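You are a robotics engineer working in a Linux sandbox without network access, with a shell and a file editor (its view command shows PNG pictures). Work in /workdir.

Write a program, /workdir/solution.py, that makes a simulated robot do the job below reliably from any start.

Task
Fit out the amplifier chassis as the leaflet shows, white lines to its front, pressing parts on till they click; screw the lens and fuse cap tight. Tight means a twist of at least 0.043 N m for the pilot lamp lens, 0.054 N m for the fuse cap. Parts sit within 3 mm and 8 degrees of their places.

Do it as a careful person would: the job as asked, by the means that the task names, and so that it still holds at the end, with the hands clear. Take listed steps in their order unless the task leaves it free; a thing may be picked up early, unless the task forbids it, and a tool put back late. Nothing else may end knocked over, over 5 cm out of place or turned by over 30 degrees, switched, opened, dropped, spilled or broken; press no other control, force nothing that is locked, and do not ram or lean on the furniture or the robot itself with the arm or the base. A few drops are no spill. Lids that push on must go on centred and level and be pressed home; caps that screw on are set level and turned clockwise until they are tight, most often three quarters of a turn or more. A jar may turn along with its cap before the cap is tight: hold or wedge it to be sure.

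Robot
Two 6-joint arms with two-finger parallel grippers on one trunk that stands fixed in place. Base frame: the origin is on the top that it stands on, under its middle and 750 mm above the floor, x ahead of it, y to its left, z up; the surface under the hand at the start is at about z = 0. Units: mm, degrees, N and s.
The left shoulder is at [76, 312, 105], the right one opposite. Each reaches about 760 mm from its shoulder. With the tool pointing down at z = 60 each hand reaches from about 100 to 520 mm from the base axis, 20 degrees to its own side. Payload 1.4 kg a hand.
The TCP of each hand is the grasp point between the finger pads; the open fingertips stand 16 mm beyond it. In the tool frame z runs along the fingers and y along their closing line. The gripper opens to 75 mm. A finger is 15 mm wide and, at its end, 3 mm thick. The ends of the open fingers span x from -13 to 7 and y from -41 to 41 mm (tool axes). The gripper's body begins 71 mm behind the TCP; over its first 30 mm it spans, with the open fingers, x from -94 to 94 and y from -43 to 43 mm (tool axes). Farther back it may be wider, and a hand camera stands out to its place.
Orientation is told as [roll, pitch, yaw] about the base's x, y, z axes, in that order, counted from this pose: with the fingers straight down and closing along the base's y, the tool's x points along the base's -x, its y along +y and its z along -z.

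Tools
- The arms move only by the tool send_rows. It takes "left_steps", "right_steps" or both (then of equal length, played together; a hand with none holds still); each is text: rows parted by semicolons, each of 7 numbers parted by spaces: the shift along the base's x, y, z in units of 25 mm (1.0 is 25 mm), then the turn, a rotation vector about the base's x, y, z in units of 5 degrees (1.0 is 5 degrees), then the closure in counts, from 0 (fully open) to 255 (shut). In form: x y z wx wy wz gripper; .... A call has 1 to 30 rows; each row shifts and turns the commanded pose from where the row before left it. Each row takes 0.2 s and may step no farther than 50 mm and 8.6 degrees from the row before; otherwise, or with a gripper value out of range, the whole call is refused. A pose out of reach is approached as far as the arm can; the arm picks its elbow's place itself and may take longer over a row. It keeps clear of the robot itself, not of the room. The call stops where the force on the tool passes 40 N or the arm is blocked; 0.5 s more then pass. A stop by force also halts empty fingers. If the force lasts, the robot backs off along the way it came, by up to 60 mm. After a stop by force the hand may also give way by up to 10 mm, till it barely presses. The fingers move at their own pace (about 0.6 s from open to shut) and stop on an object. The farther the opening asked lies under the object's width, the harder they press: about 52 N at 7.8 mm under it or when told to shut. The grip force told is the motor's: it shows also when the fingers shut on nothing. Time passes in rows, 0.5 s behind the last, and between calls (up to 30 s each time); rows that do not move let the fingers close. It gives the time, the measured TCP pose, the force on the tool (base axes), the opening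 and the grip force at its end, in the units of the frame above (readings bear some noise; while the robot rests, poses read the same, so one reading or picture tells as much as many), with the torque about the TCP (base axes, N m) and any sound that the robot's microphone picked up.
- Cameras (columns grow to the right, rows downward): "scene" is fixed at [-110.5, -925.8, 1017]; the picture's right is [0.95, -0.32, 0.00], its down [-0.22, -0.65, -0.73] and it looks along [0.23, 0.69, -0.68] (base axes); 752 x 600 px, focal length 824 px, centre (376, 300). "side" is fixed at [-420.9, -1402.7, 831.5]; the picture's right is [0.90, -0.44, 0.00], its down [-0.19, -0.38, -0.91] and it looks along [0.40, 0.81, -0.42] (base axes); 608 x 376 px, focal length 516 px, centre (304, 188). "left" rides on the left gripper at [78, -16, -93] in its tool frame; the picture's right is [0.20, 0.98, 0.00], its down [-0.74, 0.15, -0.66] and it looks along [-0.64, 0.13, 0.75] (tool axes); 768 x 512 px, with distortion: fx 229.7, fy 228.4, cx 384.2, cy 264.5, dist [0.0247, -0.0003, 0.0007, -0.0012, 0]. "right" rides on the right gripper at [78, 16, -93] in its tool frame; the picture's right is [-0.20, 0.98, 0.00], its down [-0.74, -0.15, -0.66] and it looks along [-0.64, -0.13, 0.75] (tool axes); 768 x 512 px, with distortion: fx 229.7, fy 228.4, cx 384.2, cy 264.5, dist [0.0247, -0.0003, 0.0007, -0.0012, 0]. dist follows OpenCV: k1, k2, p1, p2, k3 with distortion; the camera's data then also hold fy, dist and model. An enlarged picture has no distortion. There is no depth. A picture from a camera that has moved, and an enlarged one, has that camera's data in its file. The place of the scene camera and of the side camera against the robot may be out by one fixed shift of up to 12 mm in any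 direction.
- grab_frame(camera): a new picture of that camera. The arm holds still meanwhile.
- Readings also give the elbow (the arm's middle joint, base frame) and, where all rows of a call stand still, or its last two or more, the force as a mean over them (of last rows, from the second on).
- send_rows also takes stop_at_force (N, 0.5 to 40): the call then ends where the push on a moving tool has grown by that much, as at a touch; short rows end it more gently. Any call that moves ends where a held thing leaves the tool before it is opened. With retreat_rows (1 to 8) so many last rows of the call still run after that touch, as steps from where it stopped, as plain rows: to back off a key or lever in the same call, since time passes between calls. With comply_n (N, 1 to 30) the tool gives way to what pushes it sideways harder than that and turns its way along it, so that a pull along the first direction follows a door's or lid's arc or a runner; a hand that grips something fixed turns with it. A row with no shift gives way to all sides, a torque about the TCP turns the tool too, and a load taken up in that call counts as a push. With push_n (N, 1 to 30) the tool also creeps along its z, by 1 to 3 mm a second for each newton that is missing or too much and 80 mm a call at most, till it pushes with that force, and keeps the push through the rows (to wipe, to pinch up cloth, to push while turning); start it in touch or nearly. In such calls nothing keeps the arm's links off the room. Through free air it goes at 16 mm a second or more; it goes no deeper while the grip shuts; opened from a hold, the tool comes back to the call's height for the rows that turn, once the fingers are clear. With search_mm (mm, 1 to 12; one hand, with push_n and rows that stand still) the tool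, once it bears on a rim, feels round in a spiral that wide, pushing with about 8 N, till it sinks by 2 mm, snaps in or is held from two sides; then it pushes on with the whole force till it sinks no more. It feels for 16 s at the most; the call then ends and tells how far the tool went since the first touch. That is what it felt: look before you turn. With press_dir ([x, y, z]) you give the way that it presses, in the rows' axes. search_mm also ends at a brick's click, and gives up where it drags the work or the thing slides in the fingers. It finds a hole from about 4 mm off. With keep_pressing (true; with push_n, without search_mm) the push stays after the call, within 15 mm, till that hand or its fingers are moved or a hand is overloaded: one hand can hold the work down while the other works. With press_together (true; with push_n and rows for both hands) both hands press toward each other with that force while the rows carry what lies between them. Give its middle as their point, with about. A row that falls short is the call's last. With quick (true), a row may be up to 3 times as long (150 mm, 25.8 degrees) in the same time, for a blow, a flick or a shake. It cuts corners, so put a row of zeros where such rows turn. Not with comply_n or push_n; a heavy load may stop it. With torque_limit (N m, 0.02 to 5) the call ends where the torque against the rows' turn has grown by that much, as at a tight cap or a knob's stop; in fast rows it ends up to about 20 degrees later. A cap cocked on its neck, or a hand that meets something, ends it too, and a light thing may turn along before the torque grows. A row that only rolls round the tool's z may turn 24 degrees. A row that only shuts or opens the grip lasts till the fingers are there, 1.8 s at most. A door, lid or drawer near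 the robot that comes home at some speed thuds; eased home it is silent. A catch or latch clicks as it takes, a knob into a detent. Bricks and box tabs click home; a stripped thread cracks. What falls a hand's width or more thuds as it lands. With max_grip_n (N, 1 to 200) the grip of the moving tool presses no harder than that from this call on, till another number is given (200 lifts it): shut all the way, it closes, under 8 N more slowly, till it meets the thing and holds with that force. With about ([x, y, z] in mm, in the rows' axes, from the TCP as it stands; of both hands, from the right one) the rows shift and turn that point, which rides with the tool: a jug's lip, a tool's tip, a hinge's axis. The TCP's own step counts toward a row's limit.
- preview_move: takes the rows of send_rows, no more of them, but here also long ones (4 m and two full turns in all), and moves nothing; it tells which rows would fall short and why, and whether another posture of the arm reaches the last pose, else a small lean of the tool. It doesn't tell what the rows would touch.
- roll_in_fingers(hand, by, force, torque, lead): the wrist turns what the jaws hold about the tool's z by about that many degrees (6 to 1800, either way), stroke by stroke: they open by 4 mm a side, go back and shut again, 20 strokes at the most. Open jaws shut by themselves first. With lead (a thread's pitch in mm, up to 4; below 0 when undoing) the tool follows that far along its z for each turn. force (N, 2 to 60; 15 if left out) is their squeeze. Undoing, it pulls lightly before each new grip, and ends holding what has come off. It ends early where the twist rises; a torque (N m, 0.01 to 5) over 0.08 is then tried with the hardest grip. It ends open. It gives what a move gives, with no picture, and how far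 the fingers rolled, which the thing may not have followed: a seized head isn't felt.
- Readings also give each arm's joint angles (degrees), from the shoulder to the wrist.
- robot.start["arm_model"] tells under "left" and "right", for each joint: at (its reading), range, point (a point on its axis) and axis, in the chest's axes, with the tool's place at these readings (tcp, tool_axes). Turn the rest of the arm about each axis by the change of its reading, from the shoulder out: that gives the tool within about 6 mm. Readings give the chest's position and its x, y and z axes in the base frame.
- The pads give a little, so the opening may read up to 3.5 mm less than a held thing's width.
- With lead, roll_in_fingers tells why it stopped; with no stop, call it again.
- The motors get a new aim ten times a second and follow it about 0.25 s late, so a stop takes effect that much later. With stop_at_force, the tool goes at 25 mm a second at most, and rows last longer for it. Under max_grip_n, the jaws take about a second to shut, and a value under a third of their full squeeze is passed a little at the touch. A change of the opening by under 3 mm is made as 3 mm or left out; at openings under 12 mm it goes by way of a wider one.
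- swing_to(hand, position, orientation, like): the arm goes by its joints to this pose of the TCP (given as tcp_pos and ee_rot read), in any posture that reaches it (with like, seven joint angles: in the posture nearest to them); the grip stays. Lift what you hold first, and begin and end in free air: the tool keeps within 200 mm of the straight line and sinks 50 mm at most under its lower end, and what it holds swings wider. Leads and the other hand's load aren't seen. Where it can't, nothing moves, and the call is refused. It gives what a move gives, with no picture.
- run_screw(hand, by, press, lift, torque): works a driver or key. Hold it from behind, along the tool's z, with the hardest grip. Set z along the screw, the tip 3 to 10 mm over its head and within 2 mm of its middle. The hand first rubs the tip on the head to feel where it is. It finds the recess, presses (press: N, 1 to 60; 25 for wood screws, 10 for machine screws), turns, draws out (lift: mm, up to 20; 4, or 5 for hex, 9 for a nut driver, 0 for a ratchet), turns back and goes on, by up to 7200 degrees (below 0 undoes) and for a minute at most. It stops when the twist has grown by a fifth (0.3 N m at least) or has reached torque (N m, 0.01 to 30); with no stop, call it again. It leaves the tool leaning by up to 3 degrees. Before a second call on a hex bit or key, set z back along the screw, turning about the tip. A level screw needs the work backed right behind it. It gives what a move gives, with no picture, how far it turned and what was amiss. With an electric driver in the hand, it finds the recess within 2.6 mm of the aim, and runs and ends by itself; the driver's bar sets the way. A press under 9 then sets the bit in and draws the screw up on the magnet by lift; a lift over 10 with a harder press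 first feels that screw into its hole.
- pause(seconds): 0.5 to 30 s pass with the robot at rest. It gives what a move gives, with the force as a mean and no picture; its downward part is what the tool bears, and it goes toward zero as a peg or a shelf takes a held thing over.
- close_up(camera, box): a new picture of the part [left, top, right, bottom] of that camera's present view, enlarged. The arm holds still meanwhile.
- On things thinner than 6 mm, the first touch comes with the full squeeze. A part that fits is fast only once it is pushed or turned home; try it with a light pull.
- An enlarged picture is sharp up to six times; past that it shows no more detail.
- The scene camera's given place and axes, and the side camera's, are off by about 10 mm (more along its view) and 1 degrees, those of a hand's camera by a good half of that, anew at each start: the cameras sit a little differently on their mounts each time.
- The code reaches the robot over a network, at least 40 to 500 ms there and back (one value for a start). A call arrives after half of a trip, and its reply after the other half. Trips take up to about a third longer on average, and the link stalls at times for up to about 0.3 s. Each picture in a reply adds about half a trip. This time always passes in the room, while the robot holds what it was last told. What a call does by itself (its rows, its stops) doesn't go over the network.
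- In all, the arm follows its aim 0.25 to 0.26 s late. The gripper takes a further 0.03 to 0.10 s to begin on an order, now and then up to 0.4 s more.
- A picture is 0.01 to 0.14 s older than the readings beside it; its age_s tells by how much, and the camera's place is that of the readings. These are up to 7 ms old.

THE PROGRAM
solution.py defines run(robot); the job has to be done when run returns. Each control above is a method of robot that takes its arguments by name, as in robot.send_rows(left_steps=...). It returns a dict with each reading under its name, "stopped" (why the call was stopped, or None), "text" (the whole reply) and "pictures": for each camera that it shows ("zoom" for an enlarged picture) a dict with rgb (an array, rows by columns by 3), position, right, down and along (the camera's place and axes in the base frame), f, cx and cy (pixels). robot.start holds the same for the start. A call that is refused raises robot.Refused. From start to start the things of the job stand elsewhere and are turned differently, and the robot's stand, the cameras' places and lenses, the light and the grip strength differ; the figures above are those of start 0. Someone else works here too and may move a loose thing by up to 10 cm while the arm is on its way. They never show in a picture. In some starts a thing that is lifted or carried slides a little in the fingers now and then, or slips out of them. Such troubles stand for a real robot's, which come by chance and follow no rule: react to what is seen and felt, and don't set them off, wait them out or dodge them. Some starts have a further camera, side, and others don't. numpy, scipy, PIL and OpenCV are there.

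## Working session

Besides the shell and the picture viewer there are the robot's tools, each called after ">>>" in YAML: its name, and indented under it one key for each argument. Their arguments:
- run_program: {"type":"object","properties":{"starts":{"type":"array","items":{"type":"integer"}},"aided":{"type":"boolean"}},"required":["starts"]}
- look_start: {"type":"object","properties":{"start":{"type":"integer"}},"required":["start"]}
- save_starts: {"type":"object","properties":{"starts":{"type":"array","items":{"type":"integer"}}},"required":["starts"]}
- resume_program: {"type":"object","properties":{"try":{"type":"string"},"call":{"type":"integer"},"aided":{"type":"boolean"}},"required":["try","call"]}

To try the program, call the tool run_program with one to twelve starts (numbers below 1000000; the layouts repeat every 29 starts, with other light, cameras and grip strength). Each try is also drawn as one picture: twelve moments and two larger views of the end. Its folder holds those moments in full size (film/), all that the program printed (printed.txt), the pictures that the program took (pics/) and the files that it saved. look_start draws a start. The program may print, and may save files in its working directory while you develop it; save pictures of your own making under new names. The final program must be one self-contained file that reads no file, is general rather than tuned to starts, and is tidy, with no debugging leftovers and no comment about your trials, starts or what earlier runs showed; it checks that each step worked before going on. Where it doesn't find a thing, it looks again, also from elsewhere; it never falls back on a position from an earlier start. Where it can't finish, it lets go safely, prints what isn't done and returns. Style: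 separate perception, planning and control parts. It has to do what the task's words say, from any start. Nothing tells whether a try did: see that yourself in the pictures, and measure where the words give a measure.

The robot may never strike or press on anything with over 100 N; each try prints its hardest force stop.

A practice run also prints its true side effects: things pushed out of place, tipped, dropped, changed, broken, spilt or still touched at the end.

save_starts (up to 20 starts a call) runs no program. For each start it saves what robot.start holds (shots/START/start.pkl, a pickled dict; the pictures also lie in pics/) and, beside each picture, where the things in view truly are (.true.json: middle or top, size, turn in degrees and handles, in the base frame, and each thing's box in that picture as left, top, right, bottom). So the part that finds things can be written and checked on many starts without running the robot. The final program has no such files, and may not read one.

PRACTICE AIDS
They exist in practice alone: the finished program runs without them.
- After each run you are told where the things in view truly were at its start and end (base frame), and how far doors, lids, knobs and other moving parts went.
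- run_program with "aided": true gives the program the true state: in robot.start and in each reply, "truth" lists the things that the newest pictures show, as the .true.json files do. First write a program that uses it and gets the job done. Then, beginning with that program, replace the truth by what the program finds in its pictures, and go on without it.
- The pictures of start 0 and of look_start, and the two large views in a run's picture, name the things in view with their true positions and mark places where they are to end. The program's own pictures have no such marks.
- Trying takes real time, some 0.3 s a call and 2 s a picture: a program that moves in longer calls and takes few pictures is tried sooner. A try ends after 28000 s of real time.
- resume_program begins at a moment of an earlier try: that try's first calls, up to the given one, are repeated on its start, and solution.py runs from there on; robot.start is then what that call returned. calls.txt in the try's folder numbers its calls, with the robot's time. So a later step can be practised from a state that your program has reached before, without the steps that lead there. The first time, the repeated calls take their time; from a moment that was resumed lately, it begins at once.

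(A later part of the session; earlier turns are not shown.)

```bash
cd /workdir; ls; wc -l src/*.py; cat b.sh; cp -r src bak/src_7; ls bak runs | head -80
```

```text
b.sh
bak
dev
exp
l.sh
pics
runs
shots
solution.py
src
start0
v
   210 src/a1_geometry.py
   153 src/a2_bench.py
   136 src/a3_parts.py
    72 src/b_view.py
   387 src/c_register.py
   201 src/d_scan.py
   275 src/e_find.py
   188 src/f_paths.py
   282 src/g_moves.py
   214 src/h_arm.py
   215 src/i_cell.py
   345 src/j_job.py
  2678 total
#!/bin/sh
# ./b.sh NAME: src + logging harness + exp/NAME.py ; ./b.sh alone: the deliverable
if [ -z "$1" ]; then cat src/*.py > solution.py; else cat src/*.py exp/h.py exp/$1.py > solution.py; fi; python -c "import ast;ast.parse(open('solution.py').read())"
bak:
src_0
src_1
src_2
src_3
src_4
src_5
src_6
src_7

runs:
003_start0
004_start6
005_start0
006_start0
006_start18
006_start6
006_start7
007_start0
007_start10
007_start22
007_start6
008_start6
009_start0
009_start7
009_start9
010_start9
011_start0
011_start1
011_start10
011_start11
011_start12
011_start2
011_start3
011_start4
011_start5
011_start6
011_start7
011_start8
012_start0
012_start11
012_start12
012_start18
012_start22
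012_start23
012_start4
012_start5
012_start6
013_start12
014_start12
015_start12
016_start12
017_start12
018_start12
019_start12
020_start12
021_start12
022_start12
023_start104
023_start17
023_start46
023_start75
024_start120
024_start123
024_start141
024_start29
024_start36
024_start41
024_start65
024_start70
024_start76
024_start87
024_start94
024_start99
025_start0
025_start1
026_start0
027_start147
027_start148
027_start149
```

```bash
cd /workdir; cat src/j_job.py
```

```text
# ======================================================================================
# Control: taking, putting down and fitting the parts
# ======================================================================================

HOVER = 7.0
TIGHT = 0.1  # N m; well over what the lens and the cap need
SCREW_GRIP = {LENS: 18, CAP: 32}
RINGS = ((1, 2.5), (2.5, 4), (4, 5.5), (5.5, 7), (6, 3), (3, 1))  # radii through which a part is rubbed over a rim


class Job:
    def __init__(self, robot):
        self.cell, self.seats = Cell(robot), seats_in_order()
        self.whim, self.random = 0.0, np.random.default_rng(0)

    # -- choosing

    def planner(self, part, seat, spare=12.0):
        cell = self.cell
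        rooms = {arm: Room(cell.things(arm, part) + cell.other(arm).solids(cell.other(arm).rest_posture)) for arm in cell.arms}
        return Planner(rooms, cell.ground, part, seat, self.whim, self.random, spare)

    def loose(self, kind):
        return [part for part in self.cell.parts if part.kind is kind and not part.fitted]

    def choose(self, seat):
        """The next move toward filling a seat."""
        if not self.loose(seat.kind) and not self.cell.search(seat.kind, self.cell.last_seen[seat.kind], leans=LEANS):
            raise GiveUp(f"no {seat.kind.name} is to be seen")
        move = next_move([self.planner(part, seat) for part in self.loose(seat.kind)])
        for spare in (12.0, 8.0):
            move = move or next_move([self.planner(part, seat, spare).reach_in() for part in self.loose(seat.kind)])
        if move is None:
            raise Setback(f"no way is found to take a {seat.kind.name}")
        return move

    def allows(self, move, tool):
        """Whether the hand that makes a move can be at a pose."""
        arm, cell = move.arm, self.cell
        hand = Clearance(arm.model, Room(cell.things(arm, move.part)), move.opening)
        return arm.kinematics.margin(arm.model.joints(tool)) > 2.5 and hand.of_hand(tool) > -1.5

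    # -- taking

    def take(self, move):
        """Grips and lifts the part; False if a close look shows that the move has to be planned anew."""
        arm, part, cell = move.arm, move.part, self.cell
        back = pose(p=-way_back(part.kind, move.grip) * EZ)
        before = Part(part.kind, part.T)
        cell.rest(cell.other(arm))
        cell.travel(arm, arm.posture(part.T @ move.grip @ back), move.opening)
        if not cell.look_again(arm, part):
            cell.look_round_for(part)
            return False
        if move.seated and part.kind.line and not part.line_seen:
            part.line_hidden = not cell.look_for_line(arm, part)
            return False
        tool = shifted(turned(before.T, rotvec(align(before.axis, part.axis)), before.middle), part.middle - before.middle) @ move.grip
        if (norm(part.middle - before.middle) > 8 or angle_between(part.axis, before.axis) > 12
                or not self.allows(move, tool) or not self.allows(move, move.tool_at_end(inv(tool) @ part.T))):
            return False
        arm.aim = arm.read
        arm.glide(tool @ back)
        if not arm.close_in(tool):
            raise Setback(f"the fingers met something on their way to the {part.kind.name}")
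        arm.grip(part, SCREW_GRIP.get(part.kind, 200))
        if not 0.55 * move.gap < arm.gap < 2 * part.kind.radius + 3:
            arm.release(move.opening)
            raise Setback(f"the fingers did not close on the {part.kind.name}")
        part.line_seen, part.line_hidden = part.line_seen and before.tilt < 30, False
        part.history.append(before.T)
        arm.glide(*way_out(cell.clearance(arm), arm.tool, part), stride=6.0)
        return True

    # -- putting down

    def bring(self, move, height):
        """Carries the part to this height over its place and looks at it; gives the tool's pose for the place."""
        arm = move.arm
        self.cell.travel(arm, arm.posture(shifted(move.tool_at_end(arm.held), height * EZ)))
        self.cell.look_in_hand(arm)
        tool = move.tool_at_end(arm.held)
        if not self.allows(move, tool):
            raise Setback(f"the {move.part.kind.name} has slid in the fingers")
        arm.aim = arm.read
        return tool

    def let_go(self, move, gently=False):
        arm = move.arm
        back = way_back(move.part.kind, inv(arm.held))
        arm.release(move.opening, gently)
        away = arm.aimed @ pose(p=-back * EZ)
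        if arm.reaches(away):
            arm.glide(away)
        else:
            self.cell.get_clear(arm)

    def touch_down(self, arm, tool, deepest):
        """Aims at a pose and then ever deeper till the held part bears on something, and leaves it resting there."""
        arm.glide(tool, stride=4.0)
        for depth in range(4, deepest + 1, 4):
            before = arm.tool[2, 3]
            arm.glide(shifted(tool, -depth * EZ), stride=4.0)
            if arm.tool[2, 3] > before - 2:
                break
        arm.glide(shifted(tool, (arm.tool[2, 3] - tool[2, 3] - 0.3) * EZ))

    def park(self, move):
        self.touch_down(move.arm, self.bring(move, 14.0), 20)
        self.let_go(move, gently=True)

    def put_down(self, arm, seat):
        """Puts a held part down wherever its present hold allows."""
        self.cell.get_clear(arm)
        self.cell.look_in_hand(arm)
        planner = self.planner(arm.part, seat).take_only_by([(arm, inv(arm.held), 0.0)])
        move = next_move([planner], (Planner.upright, Planner.laid_down))
        if move is None:
            raise Setback(f"no place is found for the {arm.part.kind.name}")
        self.park(move)

    # -- fitting

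    def slip_past(self, arm, tool_at, rim, doubt):
        """Lowers the held part onto a rim and rubs it round there till it sinks; gives whether it has.

        Its height alone is trusted to tell that only after so many doubtful rings."""
        arm.glide(tool_at(rim - 7), stride=3.5)
        touch = arm.part.T[2, 3]
        for ring, (inner, outer) in enumerate(RINGS):
            if ring >= doubt and arm.part.T[2, 3] < rim - 3.5:
                break
            spiral = [shifted(tool_at(touch - 2.5), radius * level(45 * i)) for i, radius in enumerate(np.linspace(inner, outer, 24))]
            arm.glide(*spiral, tool_at(touch - 2.5), tool_at(touch - 7), stride=6.0)
            if arm.part.T[2, 3] < touch - 2.7:
                return True
        return arm.part.T[2, 3] < rim - 3.5

    def press_home(self, arm, tool_at, seat):
        """Presses ever harder till the part clicks; gives whether it has."""
        for force in (12, 20, 28, 35, 41, 47):
            if arm.clicked or not arm.press(arm.posture(tool_at(arm.part.T[2, 3])), force):
                break
        arm.glide(tool_at(max(arm.part.T[2, 3], seat.home)))
        return arm.clicked

    def sweep(self, move, tool, seat):
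        """How far the open hand can turn about a seat's axis from a pose, backward and forward."""
        arm = move.arm
        hand = Clearance(arm.model, Room(self.cell.things(arm, move.part)), move.opening - 4)

        def free(angle):
            T = turned(tool, angle * EZ, seat.place)
            return arm.kinematics.margin(arm.model.joints(T)) > 5 and hand.of_hand(T) > min(hand.of_hand(tool) - 0.5, 2.0)

        first, last = (next((angle for angle in range(0, 240 * way, 4 * way) if not free(angle + 4 * way)), 240 * way) for way in (1, -1))
        if first - last < 36:
            raise Setback(f"there is no room to turn the {move.part.kind.name}")
        return first, last

    def screw(self, move, tool_at, seat):
        """Turns the part clockwise, stroke by stroke, till it is tight; gives whether it is."""
        arm, part = move.arm, move.part
        start = arm.part.T[2, 3]
        first, last = self.sweep(move, tool_at(seat.home + 1), seat)
        angle, done = 0.0, 0.0

        def height(done):
            return max(start - seat.lead * done / 360, seat.home)

        def at(angle, done, over=0.0):
            return turned(tool_at(height(done) + over), angle * EZ, seat.place)

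        while done < 2400:
            stops = 0
            while angle > last + 8 and stops < 2:
                push = -4.0 if done < 300 else -2.0
                stopped = arm.twist([at(a, done + angle - a, push) for a in np.arange(angle - 6, last - 1, -6)], TIGHT)
                turn = (angle - heading((arm.tool @ inv(tool_at(0)))[:3, 0]) + 30) % 360 - 30
                angle, done = angle - turn, done + turn
                if not stopped:
                    break
                stops = stops + 1 if turn < 20 else 1
            arm.glide(at(angle, done))
            if stops == 2:
                return done > 300
            arm.release(move.opening - 4)
            arm.glide(*[at(a, done, 3.0) for a in np.linspace(angle, first, math.ceil((first - angle) / 8.2) + 1)], at(first, done))
            arm.settle(at(first, done), 1.0, 2)
            part.T, angle = seat.pose(height(done)), first
            arm.grip(part, SCREW_GRIP[part.kind] * (1 if done < 1400 else 1.5))
        return False

    def lower(self, arm, tool_at, seat):
        self.touch_down(arm, tool_at(seat.home), 4)
        return arm.part.T[2, 3] < seat.home + 4

    def make_fast(self, move, tool_at, seat):
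        if seat.lead:
            return self.screw(move, tool_at, seat)
        return (self.press_home if seat.pressed else self.lower)(move.arm, tool_at, seat)

    def is_stuck(self, arm, tool_at):
        """Pulls lightly at the held part; gives whether it stays where it is."""
        height = arm.part.T[2, 3]
        arm.glide(tool_at(height + 8), stride=3.0)
        if arm.part.T[2, 3] > height + 3:
            return False
        arm.glide(tool_at(height))
        return True

    def grip_anew(self, move, tool_at):
        """Lets a part that is wedged on its seat right itself, and grips it again."""
        arm, part = move.arm, move.part
        arm.release(arm.gap + 6)
        arm.settle(tool_at(part.T[2, 3]))
        arm.grip(part, SCREW_GRIP.get(part.kind, 200))

    def fit(self, move, seat):
        """Brings the held part to its seat and makes it fast there."""
        arm, part = move.arm, move.part
        if seat.lead:
            back = self.sweep(move, move.tool_at_end(arm.held), seat)[0]
            move.place = turned(move.place, (back - 4) * EZ, seat.place)
        for doubt in (1 if seat.lead else 0, len(RINGS)):
            tool = self.bring(move, seat.clear + HOVER - seat.home)
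            if part.kind.line and not part.line_seen:
                raise Setback(f"the {part.kind.name}'s white line is not to be seen")

            def tool_at(height):
                return shifted(tool, (height - seat.home) * EZ)

            arm.glide(tool_at(seat.clear + 3))
            arm.settle(tool_at(seat.clear + 3))
            arm.clicked = False
            fast = all(self.slip_past(arm, tool_at, rim, doubt) for rim in seat.rims) and self.make_fast(move, tool_at, seat)
            if not fast and self.is_stuck(arm, tool_at):
                self.grip_anew(move, tool_at)
                fast = self.make_fast(move, tool_at, seat) or (part.T[2, 3] < seat.home + 2.5 and self.is_stuck(arm, tool_at))
            if fast:
                self.let_go(move)
                part.T, part.fitted = pose(rot(EZ * heading(part.T[:3, 0])), seat.pose(seat.home)[:3, 3]), True
                return self.check(arm, part)
            self.draw_off(arm, tool_at, seat)
        part.line_seen = False
        raise Setback(f"the {part.kind.name} does not go onto the {seat.name}")

    def draw_off(self, arm, tool_at, seat):
        """Lifts the held part off a seat that it has not gone home on."""
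        for pull in (0, 12, 24):
            arm.glide(tool_at(seat.clear + HOVER + pull), stride=4.0)
            if arm.part.T[2, 3] > seat.clear - 2:
                return
        arm.glide(tool_at(arm.part.T[2, 3]))
        arm.release(arm.gap + 12)
        raise GiveUp(f"the {seat.kind.name} is stuck on the {seat.name}, but not home")

    def check(self, arm, part):
        """Sees that a part has stayed on its seat; it counts as loose again if it is found elsewhere."""
        cell = self.cell
        if find_in_place(part, [cell.look_at(arm, part)]):
            return
        for lean in LEANS[1:]:
            if cell.aim(arm, part.middle, 190, lean) and find_in_place(part, [cell.look_at(arm, part)]):
                return
        known = list(cell.parts)
        cell.look_round_for(part)
        if not any(other.kind is part.kind and norm(other.middle - part.middle) > 12 for other in cell.parts if other not in known):
            cell.parts = known

    # -- the whole job

    def recover(self, seat):
        """Gets both hands empty and into free air after a setback."""
        for arm in self.cell.arms:
            part = arm.part
            if part and arm.gap < 0.5 * arm.held_gap:
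                arm.part = None
                self.cell.look_round_for(part)
            elif part:
                self.put_down(arm, seat)
            else:
                self.cell.get_clear(arm)

    def fill(self, seat):
        self.whim, troubled = 0.0, False
        for _ in range(24):
            try:
                if troubled:
                    self.recover(seat)
                troubled = False
                move = self.choose(seat)
                if not self.take(move):
                    self.whim += 0.2
                elif move.seated:
                    self.fit(move, seat)
                else:
                    self.park(move)
                if move.part.fitted and move.part in self.cell.parts:
                    return
            except Setback as setback:
                print(f"{seat.kind.name}: {setback}")
                self.whim, troubled = self.whim + 0.7, True
        raise GiveUp(f"the {seat.kind.name} could not be fitted")

    def run(self):
        self.cell.unfold()
        for arm in self.cell.arms:
            self.cell.survey(arm)
        for arm in self.cell.arms:
            self.cell.complete_survey(arm)
        while self.seats:
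            self.fill(self.seats[0])
            self.seats.pop(0)

    def drop_off(self, arm):
        """Lowers the held part straight down onto whatever is there, and lets go."""
        self.touch_down(arm, arm.tool, 200)
        arm.release(arm.gap + 12)
        arm.glide(shifted(arm.aimed, 30 * EZ))

    def finish(self):
        """Lets go safely of what is still held, and takes the hands away."""
        for arm in self.cell.arms:
            steps = [lambda: arm.part and self.put_down(arm, self.seats[0]), lambda: arm.part and self.drop_off(arm),
                     lambda: self.cell.rest(arm)]
            for step in steps:
                try:
                    step()
                except Setback as setback:
                    print(f"While clearing away: {setback}.")


def run(robot):
    cv2.setNumThreads(1)
    job = Job(robot)
    try:
        job.run()
    except (Setback, GiveUp) as reason:
        print(f"Stopped: {reason}.")
    finally:
        job.finish()
    print("Not done: " + "; ".join(f"{seat.kind.name} on the {seat.name}" for seat in job.seats) if job.seats else "All parts are fitted.")
```

```bash
cd /workdir; cat src/h_arm.py
```

```text
# ======================================================================================
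# Control: one arm. Its joints are soft, so it is told poses through its model, and presses
# by aiming beyond what it touches.
# ======================================================================================


class Setback(Exception):
    """A step did not go as it should."""


class GiveUp(Exception):
    """The job cannot go on."""


def closure_for(gap):
    return int(np.clip(round(255 * (1 - gap / OPEN)), 0, 255))


class Arm:
    BENCH_GUESS = vec(260.0, 120.0, 0.0)

    def __init__(self, robot, name):
        self.robot, self.name = robot, name
        self.kinematics = Kinematics(robot.start["arm_model"][name], robot.start["chest position"])
        self.model = ArmModel(self.kinematics, self.BENCH_GUESS)
        self.rest_posture = vec(50.0 * self.kinematics.sign_of_side, -28.0, 108.0, 80.0, 0.0, 0.0)
        self.closure, self.play, self.q, self.clicked = 0, 0.0, None, False
        self.part, self.held, self.held_gap = None, None, 0.0
        self._note(robot.start)
        self.aim = self.read

    def _note(self, reply):
        self.reply = reply
        self.read = pose_from_reading(reply[f"{self.name}_tcp_pos"], reply[f"{self.name}_ee_rot"])
        q = self.kinematics.inverse(self.read)
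        self._note_swing(self.kinematics.from_reading(reply[f"{self.name}_joint angles"]) if np.isnan(q).any() else q)
        self.gap = reply[f"{self.name}_finger_gap"]
        self.clicked |= bool(re.search(r"heard:.*(snap|click)", reply["text"]))
        if self.part:
            self.part.T = self.tool @ self.held

    def _note_swing(self, q):
        if self.q is not None:
            self.play = float(np.clip(self.play + (q[0] - self.q[0]) / 0.15, -1, 1))
        self.q = q

    @property
    def tool(self):
        """Where the tool truly is."""
        return self.model.tool(self.q, self.play)

    @property
    def aimed(self):
        """Where the tool would truly be if it touched nothing."""
        q = self.kinematics.inverse(self.aim)
        return self.tool if np.isnan(q).any() else self.model.tool(q, self.play)

    @property
    def foot(self):
        return self.model.on_bench(self.kinematics.base * (1, 1, 0))

    @property
    def load(self):
        """The held part as balls in the tool frame."""
        return Part(self.part.kind, self.held).balls() if self.part else None

    def solids(self, q=None):
        """The arm as an obstacle for the other one, with the room that the robot keeps round it."""
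        (shoulder, elbow, wrist, root), T = self.model.chain(self.q if q is None else q)
        return [post(shoulder + 60 * EZ, 85), rod(shoulder, elbow, 80), rod(elbow, wrist, 80), rod(wrist, root, 80),
                Solid(T @ pose(p=(5, 0, -110)), (140, 100, 90)), Solid(T @ pose(p=(-35, 0, -12)), (75, 80, 48))]

    def stand_solids(self):
        """The arm's own foot, and the mast that stands between the arms."""
        x, y, _ = self.foot
        mast = self.model.on_bench(vec(-20, 0, 0)) * (1, 1, 0)
        return [block((x - 52, x + 52, y - 118, y + 118), 35.0), post(vec(x, y, 130), 58), post(mast + 700 * EZ, 86)]

    def reaches(self, T, margin=-2.0):
        return self.kinematics.margin(self.model.joints(T, self.play)) > margin

    def posture(self, T):
        if not self.reaches(T):
            raise Setback(f"a pose is out of the {self.name} arm's reach")
        return self.model.joints(T, self.play)

    def _row(self, A, B):
        step = np.concatenate([(B[:3, 3] - A[:3, 3]) / 25.0, rotvec(B[:3, :3] @ A[:3, :3].T) / 5.0])
        return " ".join(f"{v:.4f}" for v in step) + f" {self.closure}"

    def _send(self, aims, **options):
        """Steps through these aims, given as the motors read them; gives why it has not got there, if so."""
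        for first in range(0, len(aims), 30):
            poses = [self.aim] + aims[first:first + 30]
            rows = "; ".join(self._row(A, B) for A, B in zip(poses, poses[1:]))
            try:
                self._note(self.robot.send_rows(**{f"{self.name}_steps": rows}, **options))
            except self.robot.Refused as refusal:
                raise Setback(f"a move was refused: {refusal}")
            stopped = self.reply["stopped"]
            self.aim = self.read if stopped else poses[-1]
            if self.part and (stopped or self.gap < 0.5 * self.held_gap):
                self._note(self.robot.pause(seconds=0.5))
                if self.gap < 0.5 * self.held_gap:
                    raise Setback(f"the {self.part.kind.name} has left the fingers")
            if stopped or "out of reach" in self.reply["text"]:
                return stopped or "a pose is out of its reach"
        return None

    def _send_all(self, aims, **options):
        stopped = self._send(aims, **options)
        if stopped:
            raise Setback(f"the {self.name} arm was stopped: {stopped}")

    def follow(self, path, stride=42.0):
        """Goes through a path of postures in free air, slowing down at its corners."""
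        aims, self.aim = [], self.read
        for a, b in zip(path, path[1:]):
            fine = [self.kinematics.forward(q) for q in np.linspace(a, b, 17)]
            gaps = np.array([pose_gap(A, B) for A, B in zip(fine, fine[1:])]).max(0) * 16
            count = math.ceil(max(gaps[0] / stride, gaps[1] / 8.2, 0.01))
            pace = np.concatenate([[0.35], np.ones(count - 1), [0.45, 0.2]])
            aims += [self.kinematics.forward(a + (b - a) * share) for share in np.cumsum(pace) / pace.sum()]
            self._note_swing(b)
        self._send_all(aims)
        if pose_gap(self.read, self.aim)[0] > 22:
            raise Setback(f"the {self.name} arm is held up")

    def _pressing(self, q, force):
        """The joints to aim for, so that the held part's foot, stopped at a posture, presses straight down."""
        return np.clip(self.kinematics.pressing(q, self.held[:3, 3], force), self.kinematics.low + 1, self.kinematics.high - 1)

    def _aims(self, poses, stride, force=0.0):
        """The aims along straight lines through true poses, at most a stride apart."""
        aims = [self.aim]
        for q in map(self.posture, poses):
            A, B = aims[-1], self.kinematics.forward(self._pressing(q, force) if force else q)
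            distance, angle = pose_gap(A, B)
            count = math.ceil(max(distance / stride, angle / 8.4, 0.01))
            aims += [blend(A, B, (i + 1) / count) for i in range(count)]
        return aims[1:]

    def glide(self, *poses, stride=8.0):
        self._send_all(self._aims(poses, stride))

    def rub(self, poses, force):
        """Draws the held part's foot over a surface with this force, and ends bearing on it a little harder."""
        self._send_all(self._aims(poses, 9.0, force) + [self.kinematics.forward(self._pressing(self.posture(poses[-1]), 5.0))])

    def close_in(self, T, last=8.0):
        """Goes straight to a pose, and makes up for its lag before the last stretch; gives whether nothing held it up."""
        near = blend(T, self.tool, min(last / (pose_gap(T, self.tool)[0] + 1e-6), 0.6))
        for goal, within in ((near, 12.0), (T, 4.0)):
            self.aim = self.read
            self.glide(goal)
            if pose_gap(self.tool, goal)[0] > within:
                return False
        return True

    def twist(self, poses, torque):
        """Turns through true poses; gives whether this much torque has stopped it."""
        stopped = self._send(self._aims(poses, 12.0), torque_limit=torque)
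        if stopped and "torque" not in stopped:
            raise Setback(f"the {self.name} arm was stopped: {stopped}")
        return bool(stopped)

    def settle(self, T, within=0.8, tries=3):
        """Corrects what the soft joints leave over; only for use in free air."""
        for _ in range(tries):
            if max(pose_gap(self.tool, T)) < within:
                break
            self.aim = self.read
            self.glide(T, stride=6.0)

    def press(self, q, force):
        """Presses the held part's foot straight down on what has stopped it at a posture; False if it is cut short."""
        start = self.kinematics.inverse(self.aim)
        goal = self._pressing(q, force)
        count = math.ceil(np.abs(goal - start).max() / 0.8 + 0.01)
        return not self._send([self.kinematics.forward(step) for step in np.linspace(start, goal, count + 1)[1:]])

    def set_gap(self, gap, force=200):
        self.closure = closure_for(gap)
        self._send([self.aim], max_grip_n=force)

    def grip(self, part, force):
        """Closes the fingers on a part, which comes to lie midway between them."""
        self.set_gap(0, force)
        held = inv(self.tool) @ part.T
        touch = held[:3, 3] + held[:3, 2] * ((10 * EZ - held[:3, 3]) @ held[:3, 2])
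        R = align(held[:3, 2], held[:3, 2] * (1, 0, 1))
        self.held = pose(R @ held[:3, :3], touch * (1, 0, 1) + R @ (held[:3, 3] - touch))
        self.part, self.held_gap = part, self.gap

    def release(self, gap, gently=False):
        """Opens the fingers; gently, they first let the part come to rest between them."""
        self.part = None
        if gently:
            self.set_gap(self.gap + 4.5)
        self.set_gap(gap)

    def picture(self, box=None):
        """A picture from the hand's camera, or an enlarged part of it, with the lens's true pose."""
        if box is None:
            reply = self.robot.grab_frame(camera=self.name)
        else:
            reply = self.robot.close_up(camera=self.name, box=[int(round(b)) for b in box])
        view = View(reply["pictures"]["zoom" if box is not None else self.name])
        view.shot = Shot(self.q, self.play, inv(self.read) @ view.T)
        view.past_fingers = view.shot.lens[:3, :3].T @ vec(1.0, 0.0, 0.62)
        view.T, view.gap = self.model.camera(view.shot), self.gap
        return view
```

```bash
cd /workdir; cat src/i_cell.py; cat src/a3_parts.py
```

```text
# ======================================================================================
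# Control: both arms on the bench. Moves them clear of everything and looks for the parts.
# ======================================================================================

TIP_WINDOW = (256, 165, 512, 336)

# For each arm: where it looks to learn its errors (target, lean of the view, heading of the hand),
# where it then looks for parts, the area that this covers and the parts that are laid out there.
SIGHTS = {"left": [((0, 120, 59), (0, 0), None), ((-20, 280, 20), (0, 0), 70), ((0, 60, 59), (0, 0.3), -100),
                   ((-30, 180, 59), (0.2, 0), -80)],
          "right": [((-20, -170, 59), (0, 0), None), ((-30, -150, 59), (0, -0.2), 130), ((-30, -190, 40), (0, 0), -20)]}
LOOKS = {"left": [((-40, 290), (0, 0)), ((-40, 410), (0, 0)), ((0, 510), (0, -0.2)), ((60, 430), (0, 0)),
                  ((130, 460), (-0.2, -0.1)), ((130, 300), (-0.2, 0)), ((50, 290), (0, 0)), ((0, 360), (-0.5, 0))],
         "right": [((-105, -130), (-0.15, 0)), ((-80, -220), (0, 0)), ((-60, -310), (0, 0)), ((-60, -430), (0, 0)),
                   ((50, -450), (0, 0)), ((50, -370), (0, 0)), ((50, -270), (0, 0))]}
AREAS = {"left": [(-125, 190, 205, 550)], "right": [(-135, 125, -520, -205), (-135, -90, -205, -60)]}
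LAID_OUT = {"left": [POWER, RECTIFIER, CAPACITOR, PREAMP], "right": [SHIELD, LENS, CAP, BLACK_KNOB, RED_KNOB]}
LEANS = ((0, 0), (-0.6, 0), (0, 0.5), (0, -0.5))


class Cell:
    """The two arms with what is known of the bench."""

    def __init__(self, robot):
        self.arms = [Arm(robot, "left"), Arm(robot, "right")]
        self.edges, self.ground = bench_edges(), Ground()
        self.parts, self.leaflet = [], None
        self.unseen = {"left": [block(AREAS["left"][0], 88.0)], "right": [block(AREAS["right"][0], 65.0)]}
        self.last_seen = {kind: vec(*np.reshape(AREAS[side][0], (2, 2)).mean(1), 0) for side in AREAS for kind in LAID_OUT[side]}
        self.last_seen[FUSE], self.fuse = FUSE_STAND, Part(FUSE, pose(p=FUSE_STAND * (1, 1, 0) + MAT_TOP * EZ))

    def other(self, arm):
        return self.arms[1 - self.arms.index(arm)]

    def things(self, arm, without=None):
        """What stands on the bench round an arm."""
        solids = floors() + fixtures() + furniture() + [leaflet_solid(self.leaflet)] + arm.stand_solids()
        return solids + [solid for part in self.parts if part is not without for solid in part.solids()]

    def clearance(self, arm, gap=0.0):
        room = Room(self.things(arm, arm.part) + self.unseen[arm.name] + self.other(arm).solids())
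        return Clearance(arm.model, room, max(gap, arm.gap), arm.load)

    def get_clear(self, arm):
        """Draws the hand straight away from whatever is close to it."""
        arm.aim = arm.read
        arm.glide(way_clear(self.clearance(arm), arm.q), stride=6.0)

    def travel(self, arm, goal, gap=None):
        """Takes an arm to a posture by a clear path, with its fingers going to a gap on the way."""
        clearance = self.clearance(arm, gap or 0.0)
        for margin in (16.0, 10.0, 6.0):
            if clearance.of_arm(arm.q) < 2 or margin < 16:
                self.get_clear(arm)
            path = plan_path(clearance, arm.q, goal, margin)
            if path:
                arm.closure = arm.closure if gap is None else closure_for(gap)
                return arm.follow(path)
        raise Setback(f"the {arm.name} arm finds no clear path")

    def rest(self, arm):
        if np.abs(arm.q - arm.rest_posture).max() > 6:
            self.travel(arm, arm.rest_posture)

    def aim(self, arm, target, distance, lean=(0, 0), heading_wanted=None):
        """Brings the camera over a target, leaning toward the arm's foot as far as it has to; False if it cannot."""
        clearance, blocked = self.clearance(arm, OPEN), 0
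        home = unit((arm.foot - target) * (1, 1, 0))
        for farther in (1.0, 1.12, 1.3):
            for inward in (0.0, 0.15, 0.3, -0.15, 0.5, 0.75, -0.3, 1.0, 1.4):
                eye = target + farther * distance * unit(vec(*lean, 1) + inward * home)
                posture = viewpoint(clearance, arm.q, eye, target, heading_wanted=heading_wanted)
                if posture is not None and blocked < 2:
                    try:
                        self.travel(arm, posture, OPEN)
                        return True
                    except Setback:
                        blocked += 1
        return False

    def overview(self, arm):
        """A whole picture, placed by the bench's edges where it shows enough of them."""
        view = arm.picture()
        view.placed = locate_camera(arm.model, view.shot, view, self.edges, Room(self.things(arm)))
        return view

    def enlarged(self, arm, whole, target, zoom):
        half = vec(whole.width, whole.height) / (2 * zoom)
        middle = np.clip(whole.project(target), half, (whole.width, whole.height) - half)
        return arm.picture([*(middle - half), *(middle + half)])

    def scan_of(self, arm, whole, view, target, without=None):
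        """Makes an enlarged picture ready, placed like the whole one that was taken with it."""
        view.T = whole.T @ inv(whole.shot.lens) @ view.shot.lens
        view.tool = view.T @ inv(arm.model.lens(view.shot))
        balls = hand_balls(round(view.gap), arm.kinematics.sign_of_side)
        view.hand = np.column_stack([apply(view.tool, balls[:, :3]), balls[:, 3]])
        return Scan(view, Room(self.things(arm, without)), norm(view.eye - target))

    def look_at(self, arm, part):
        """A close picture of a part from where the arm is."""
        whole = self.overview(arm)
        if part is arm.part:
            part.T = arm.tool @ arm.held
        return self.scan_of(arm, whole, self.enlarged(arm, whole, part.middle, 2.5), part.middle, part)

    def look_again(self, arm, part):
        """Brings a resting part's pose up to date from where the arm is; False if it is not there."""
        return find_again(part, self.look_at(arm, part), self.ground, [other for other in self.parts if other is not part])

    def look_in_hand(self, arm):
        """Brings the held part's pose up to date; gives whether it has slid."""
        scan = self.look_at(arm, arm.part)
        arm.part.T = scan.view.tool @ arm.held
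        slid = find_in_hand(arm.part, scan.view.tool, scan)
        arm.held = inv(scan.view.tool) @ arm.part.T
        return slid

    def look_for_line(self, arm, part):
        """Looks at a standing part from one side after another till its white line shows; gives whether it has."""
        for turn in (0, 90, 180, 270, 45, 135, 225, 315):
            side = level(heading(part.T[:3, 0]) + turn)
            if not part.line_seen and self.aim(arm, part.middle, 190, 0.7 * side[:2]):
                self.look_again(arm, part)
        return part.line_seen

    def unfold(self):
        """Draws both hands in and up from where they start, before anything is known of the bench."""
        for arm in self.arms:
            arm.follow([arm.q, vec(arm.q[0], *arm.rest_posture[1:5], arm.q[5])])

    def find_bench(self, arm):
        side = arm.kinematics.sign_of_side
        for swing, shoulder, roll in ((-8, -20, 0), (-28, -15, -25), (-50, -3, -50), (10, -18, 10), (-35, -12, 20), (-58, 3, -30)):
            if side > 0 or swing < -40:
                arm.follow([arm.q, vec(side * swing, shoulder, 82 - shoulder, 83, 0, side * roll)])
                if self.overview(arm).placed:
                    return
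        raise Setback("the chassis was not found")

    def survey(self, arm):
        """Lets an arm learn its errors, and finds the parts at its end of the bench."""
        self.find_bench(arm)
        tips, wholes, pictures, calibrated = [], [], [], False
        sights = [(vec(*target), 215, lean, facing) for target, lean, facing in SIGHTS[arm.name]]
        looks = [(vec(*target, 15), 238, lean, None) for target, lean in LOOKS[arm.name]]
        for number, (target, *how) in enumerate(sights + looks):
            if not self.aim(arm, target, *how):
                continue
            whole = self.overview(arm)
            wholes += [whole] * whole.placed
            if self.leaflet is None and len(wholes) >= 3:
                self.leaflet = locate_leaflet(wholes)
            if number >= len(sights):
                pictures.append((whole, self.enlarged(arm, whole, target, 2.0), target))
            if not calibrated:
                tips = tips[-5:] + [arm.picture(TIP_WINDOW)]
                calibrated = len(tips) == 6 and locate_fingertips(arm.model, tips, arm.gap)
        if not calibrated:
            raise Setback(f"the {arm.name} camera does not show its fingertips")
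        for whole, _, _ in pictures:
            place_again(arm.model, whole, self.edges, Room(self.things(arm)))
        scans = [self.scan_of(arm, *picture) for picture in pictures]
        self.parts += find_parts({kind: kind.count for kind in LAID_OUT[arm.name]}, AREAS[arm.name], scans, self.ground)
        self.notice_fuse(scans)
        self.unseen[arm.name] = []
        self.rest(arm)

    def notice_fuse(self, scans):
        """The fuse is too thin to be told at once from other things, but its stand is where it is to be expected."""
        if self.missing()[FUSE] and is_in_stand(self.fuse) and find_in_place(self.fuse, scans):
            self.parts.append(self.fuse)

    def complete_survey(self, arm):
        """Looks from other sides for the parts that are still missing at an arm's end of the bench."""
        for kind in LAID_OUT[arm.name]:
            while self.missing()[kind] and self.search(kind, self.last_seen[kind], 190, LEANS[1:2]):
                pass
        if self.missing()[FUSE] and arm.name == "left":
            self.search(FUSE, FUSE_STAND, 0, LEANS[1:])

    def missing(self):
        return {kind: kind.count - sum(part.kind is kind for part in self.parts) for kind in KINDS}

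    def search(self, kind, near, within=np.inf, leans=((0, 0),)):
        """Looks for a missing part in ever wider circles round a place; gives whether it was found."""
        missing = self.missing()[kind]
        spots = [vec(x, y, 0) for x in (-170, -60, 40, 140) for y in range(-550, 551, 110)]
        spots = [near * (1, 1, 0)] + sorted(spots, key=lambda spot: norm((spot - near)[:2]))
        for lean in leans:
            for spot in spots:
                arm = min(self.arms, key=lambda arm: norm(arm.foot - spot))
                target = spot + (self.ground.under(spot) + 10) * EZ
                if norm((spot - near)[:2]) > within:
                    break
                self.rest(self.other(arm))
                if not self.aim(arm, target, 235, lean):
                    continue
                whole = self.overview(arm)
                scan = self.scan_of(arm, whole, self.enlarged(arm, whole, target, 2.0), target)
                for balls in [part.balls() for part in self.parts] + [fixture_balls()]:
                    scan.cover(balls)
                self.notice_fuse([scan])
                self.parts += find_parts(self.missing(), [square(spot, 85)], [scan], self.ground, self.parts)
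                if self.missing()[kind] < missing:
                    return True
        return False

    def look_round_for(self, part):
        """Forgets a part that is not where it was thought to be, and looks for it near there."""
        self.parts.remove(part)
        self.last_seen[part.kind] = part.middle
        self.search(part.kind, part.middle, 170)


# ======================================================================================
# The parts. Each is round about its own z, which starts at its foot; its x points to its
# white line, if it has one.
# ======================================================================================


class Kind:
    """outline: (height, radius, material) corners from the middle of the foot round to the middle of the top.

    glass: the clear bulb's ends and radius.
    line: the white line's stretches, each with two ends as (height, radius), a width and a contrast."""

    def __init__(self, name, count, outline, glass=None, line=()):
        self.name, self.count, self.outline, self.glass, self.line = name, count, outline, glass, line
        self.length = outline[-1][0]
        self.radius = max([r for _, r, _ in outline] + [glass[2] if glass else 0.0])
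        self.droop = (self.radius - glass[2]) / (glass[1] - glass[0]) if glass else 0.0  # the slope of its axis as it lies
        self.pins = max([(0.0, 0.0)] + [(h, r) for h, r, material in outline if material == "pins"])

    def girth(self, heights):
        """The radius that fingers would meet at these heights."""
        steps = [h + 1e-3 * i for i, (h, _, _) in enumerate(self.outline)]
        radii = np.interp(heights, steps, [r for _, r, _ in self.outline], 0, 0)
        if self.glass:
            radii = np.where((heights > self.glass[0]) & (heights < self.glass[1]), self.glass[2], radii)
        return radii


def octal_tube(name, count, base, top):
    outline = [(0, 9.5, "pins"), (12, 9.5, "pins"), (12, 16, base), (32.5, 16, base), (32.5, 8.5, base),
               (36, 8.5, "anode"), (36, 13.1, "mica"), (37, 13.1, "mica"), (37, 8.5, "mica"), (top - 13.4, 8.5, "anode"),
               (top - 8, 8.5, "glass"), (top - 8, 14.2, "mirror"), (top - 4, 12, "mirror"), (top, 0, "mirror")]
    return Kind(name, count, outline, (32.5, top - 8, 14.2), [((15, 16.2), (28, 16.2), 2.6, 1.0)])


def knob(name, count, colour):
    outline = [(0, 3.3, "hole"), (0, 11.7, colour), (2.5, 11.7, colour), (2.5, 9.4, colour), (16.6, 9.4, colour),
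               (18.6, 8.5, colour), (18.6, 0, colour)]
    return Kind(name, count, outline, line=[((18.8, 3), (18.8, 8.5), 2.0, 1.0), ((6, 9.6), (16, 9.6), 2.0, 1.0)])


POWER = octal_tube("power tube", 2, "black", 77)
RECTIFIER = octal_tube("rectifier", 1, "red", 87)
CAPACITOR = Kind("capacitor", 1, [(0, 9.5, "pins"), (12, 9.5, "pins"), (12, 16.2, "black"), (66, 16.2, "blue"),
                                  (66, 14.6, "blue"), (68, 14.6, "metal"), (68, 0, "metal")],
                 line=[((18, 16.3), (61, 16.3), 2.6, 1.3), ((68.2, 6), (68.2, 12), 2.6, 0.15)])
PREAMP = Kind("preamp tube", 3, [(0, 6, "pins"), (7.5, 6, "pins"), (11.3, 6.2, "glass"), (11.3, 9.2, "mica"), (12.3, 9.2, "mica"),
                                 (12.3, 6.2, "mica"), (43, 6.2, "anode"), (48.5, 6.2, "glass"), (48.5, 10.2, "mirror"),
                                 (52.5, 8.8, "mirror"), (54.5, 3, "mirror"), (57, 0, "mirror")], (7.5, 48.5, 10.2))
SHIELD = Kind("shield", 3, [(0, 13.1, "black"), (61.5, 13.1, "steel"), (63, 12.9, "metal"),
                            (63, 4.5, "metal"), (63, 0, "hole")])
FUSE = Kind("fuse", 1, [(0, 3.1, "mirror"), (7, 3.1, "mirror"), (25, 3, "cream"), (32, 3.1, "mirror"), (32, 0, "mirror")])
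LENS = Kind("pilot lamp lens", 1, [(0, 9.6, "mirror"), (8, 9.6, "mirror"), (8, 7.6, "metal"), (12.2, 6.4, "amber"),
                                   (15, 4, "amber"), (15, 0, "amber")])
CAP = Kind("fuse cap", 1, [(0, 7, "hole"), (0, 10.3, "black"), (23, 10.3, "black"), (25, 9.3, "black"), (25, 0, "black")])
BLACK_KNOB = knob("black knob", 3, "black")
RED_KNOB = knob("red knob", 2, "red")
KINDS = [POWER, RECTIFIER, CAPACITOR, PREAMP, SHIELD, FUSE, LENS, CAP, BLACK_KNOB, RED_KNOB]


class Part:
    """A part at a pose. line_seen: its x truly points to its white line, rather than to where that is likely."""

    def __init__(self, kind, T, score=0.0):
        self.kind, self.T, self.score = kind, T, score
        self.line_seen, self.line_hidden, self.fitted = False, False, False
        self.history = []  # the poses that it has been taken from

    @property
    def axis(self):
        return self.T[:3, 2]

    @property
    def tilt(self):
        return angle_between(self.axis, EZ)

    def at(self, height):
        return self.T[:3, 3] + height * self.axis

    @property
    def middle(self):
        return self.at(self.kind.length / 2)

    def bands(self):
        pins, radius = self.kind.pins
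        return [(0.0, pins, radius)] * (pins > 0) + [(pins, self.kind.length, self.kind.radius)]

    def solids(self):
        return [rod(self.at(low), self.at(high), radius) for low, high, radius in self.bands()]

    def balls(self):
        """Balls (x, y, z, radius) that roughly fill the part."""
        balls = []
        for low, high, radius in self.bands():
            r = min(radius, (high - low) / 2)
            rim = [(radius - r) * self.T[:3, :3] @ level(a) for a in range(0, 360, 60 if r < radius else 360)]
            for z in np.linspace(low + 0.7 * r, high - 0.7 * r, math.ceil((high - low) / (1.2 * r))):
                balls += [(*(self.at(z) + out), r) for out in rim]
        return np.array(balls)


def placed(kind, middle, axis, front=EX, score=0.0):
    return Part(kind, pose(frame_on_axis(axis, front), middle - unit(axis) * kind.length / 2), score)


# ======================================================================================
# The job, in the leaflet's order
# ======================================================================================


class Seat:
    """Where a part goes. The heights are those of the part's foot: clear of everything, on each rim
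    that it has to slip past, and home. It is then pressed, screwed (by this lead a turn) or just left."""

    def __init__(self, name, kind, place, clear, rims, home, pressed=False, lead=0.0):
        self.name, self.kind, self.place = name, kind, place * (1, 1, 0)
        self.clear, self.rims, self.home, self.pressed, self.lead = clear, rims, home, pressed, lead

    def pose(self, height):
        """The part's pose at a height, with its white line to the front."""
        return pose(rot(180 * EZ), self.place + height * EZ)


def seats_in_order():
    octal = zip(("first power socket", "second power socket", "rectifier socket", "capacitor socket"),
                (POWER, POWER, RECTIFIER, CAPACITOR), OCTAL_SOCKETS)
    knobs = (RED_KNOB, BLACK_KNOB, BLACK_KNOB, BLACK_KNOB, RED_KNOB)
    return ([Seat(name, kind, place, 73, [73], 61, pressed=True) for name, kind, place in octal]
            + [Seat(f"preamp socket {i + 1}", PREAMP, p, 67.2, [67.2], 60, pressed=True) for i, p in enumerate(NOVAL_SOCKETS)]
            + [Seat(f"preamp tube {i + 1}", SHIELD, p, 116, [112, 67.2], 59.5, pressed=True) for i, p in enumerate(NOVAL_SOCKETS)]
            + [Seat("fuse holder", FUSE, FUSE_HOLDER, 79, [79], 59),
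               Seat("pilot lamp", LENS, PILOT_STUD, 68, [68], 59.5, lead=1.0),
               Seat("fuse holder", CAP, FUSE_HOLDER, 91, [79], 70.5, lead=1.5)]
            + [Seat(f"shaft {i + 1}", kind, p, 72, [72], 61, pressed=True) for i, (kind, p) in enumerate(zip(knobs, SHAFTS))])
```

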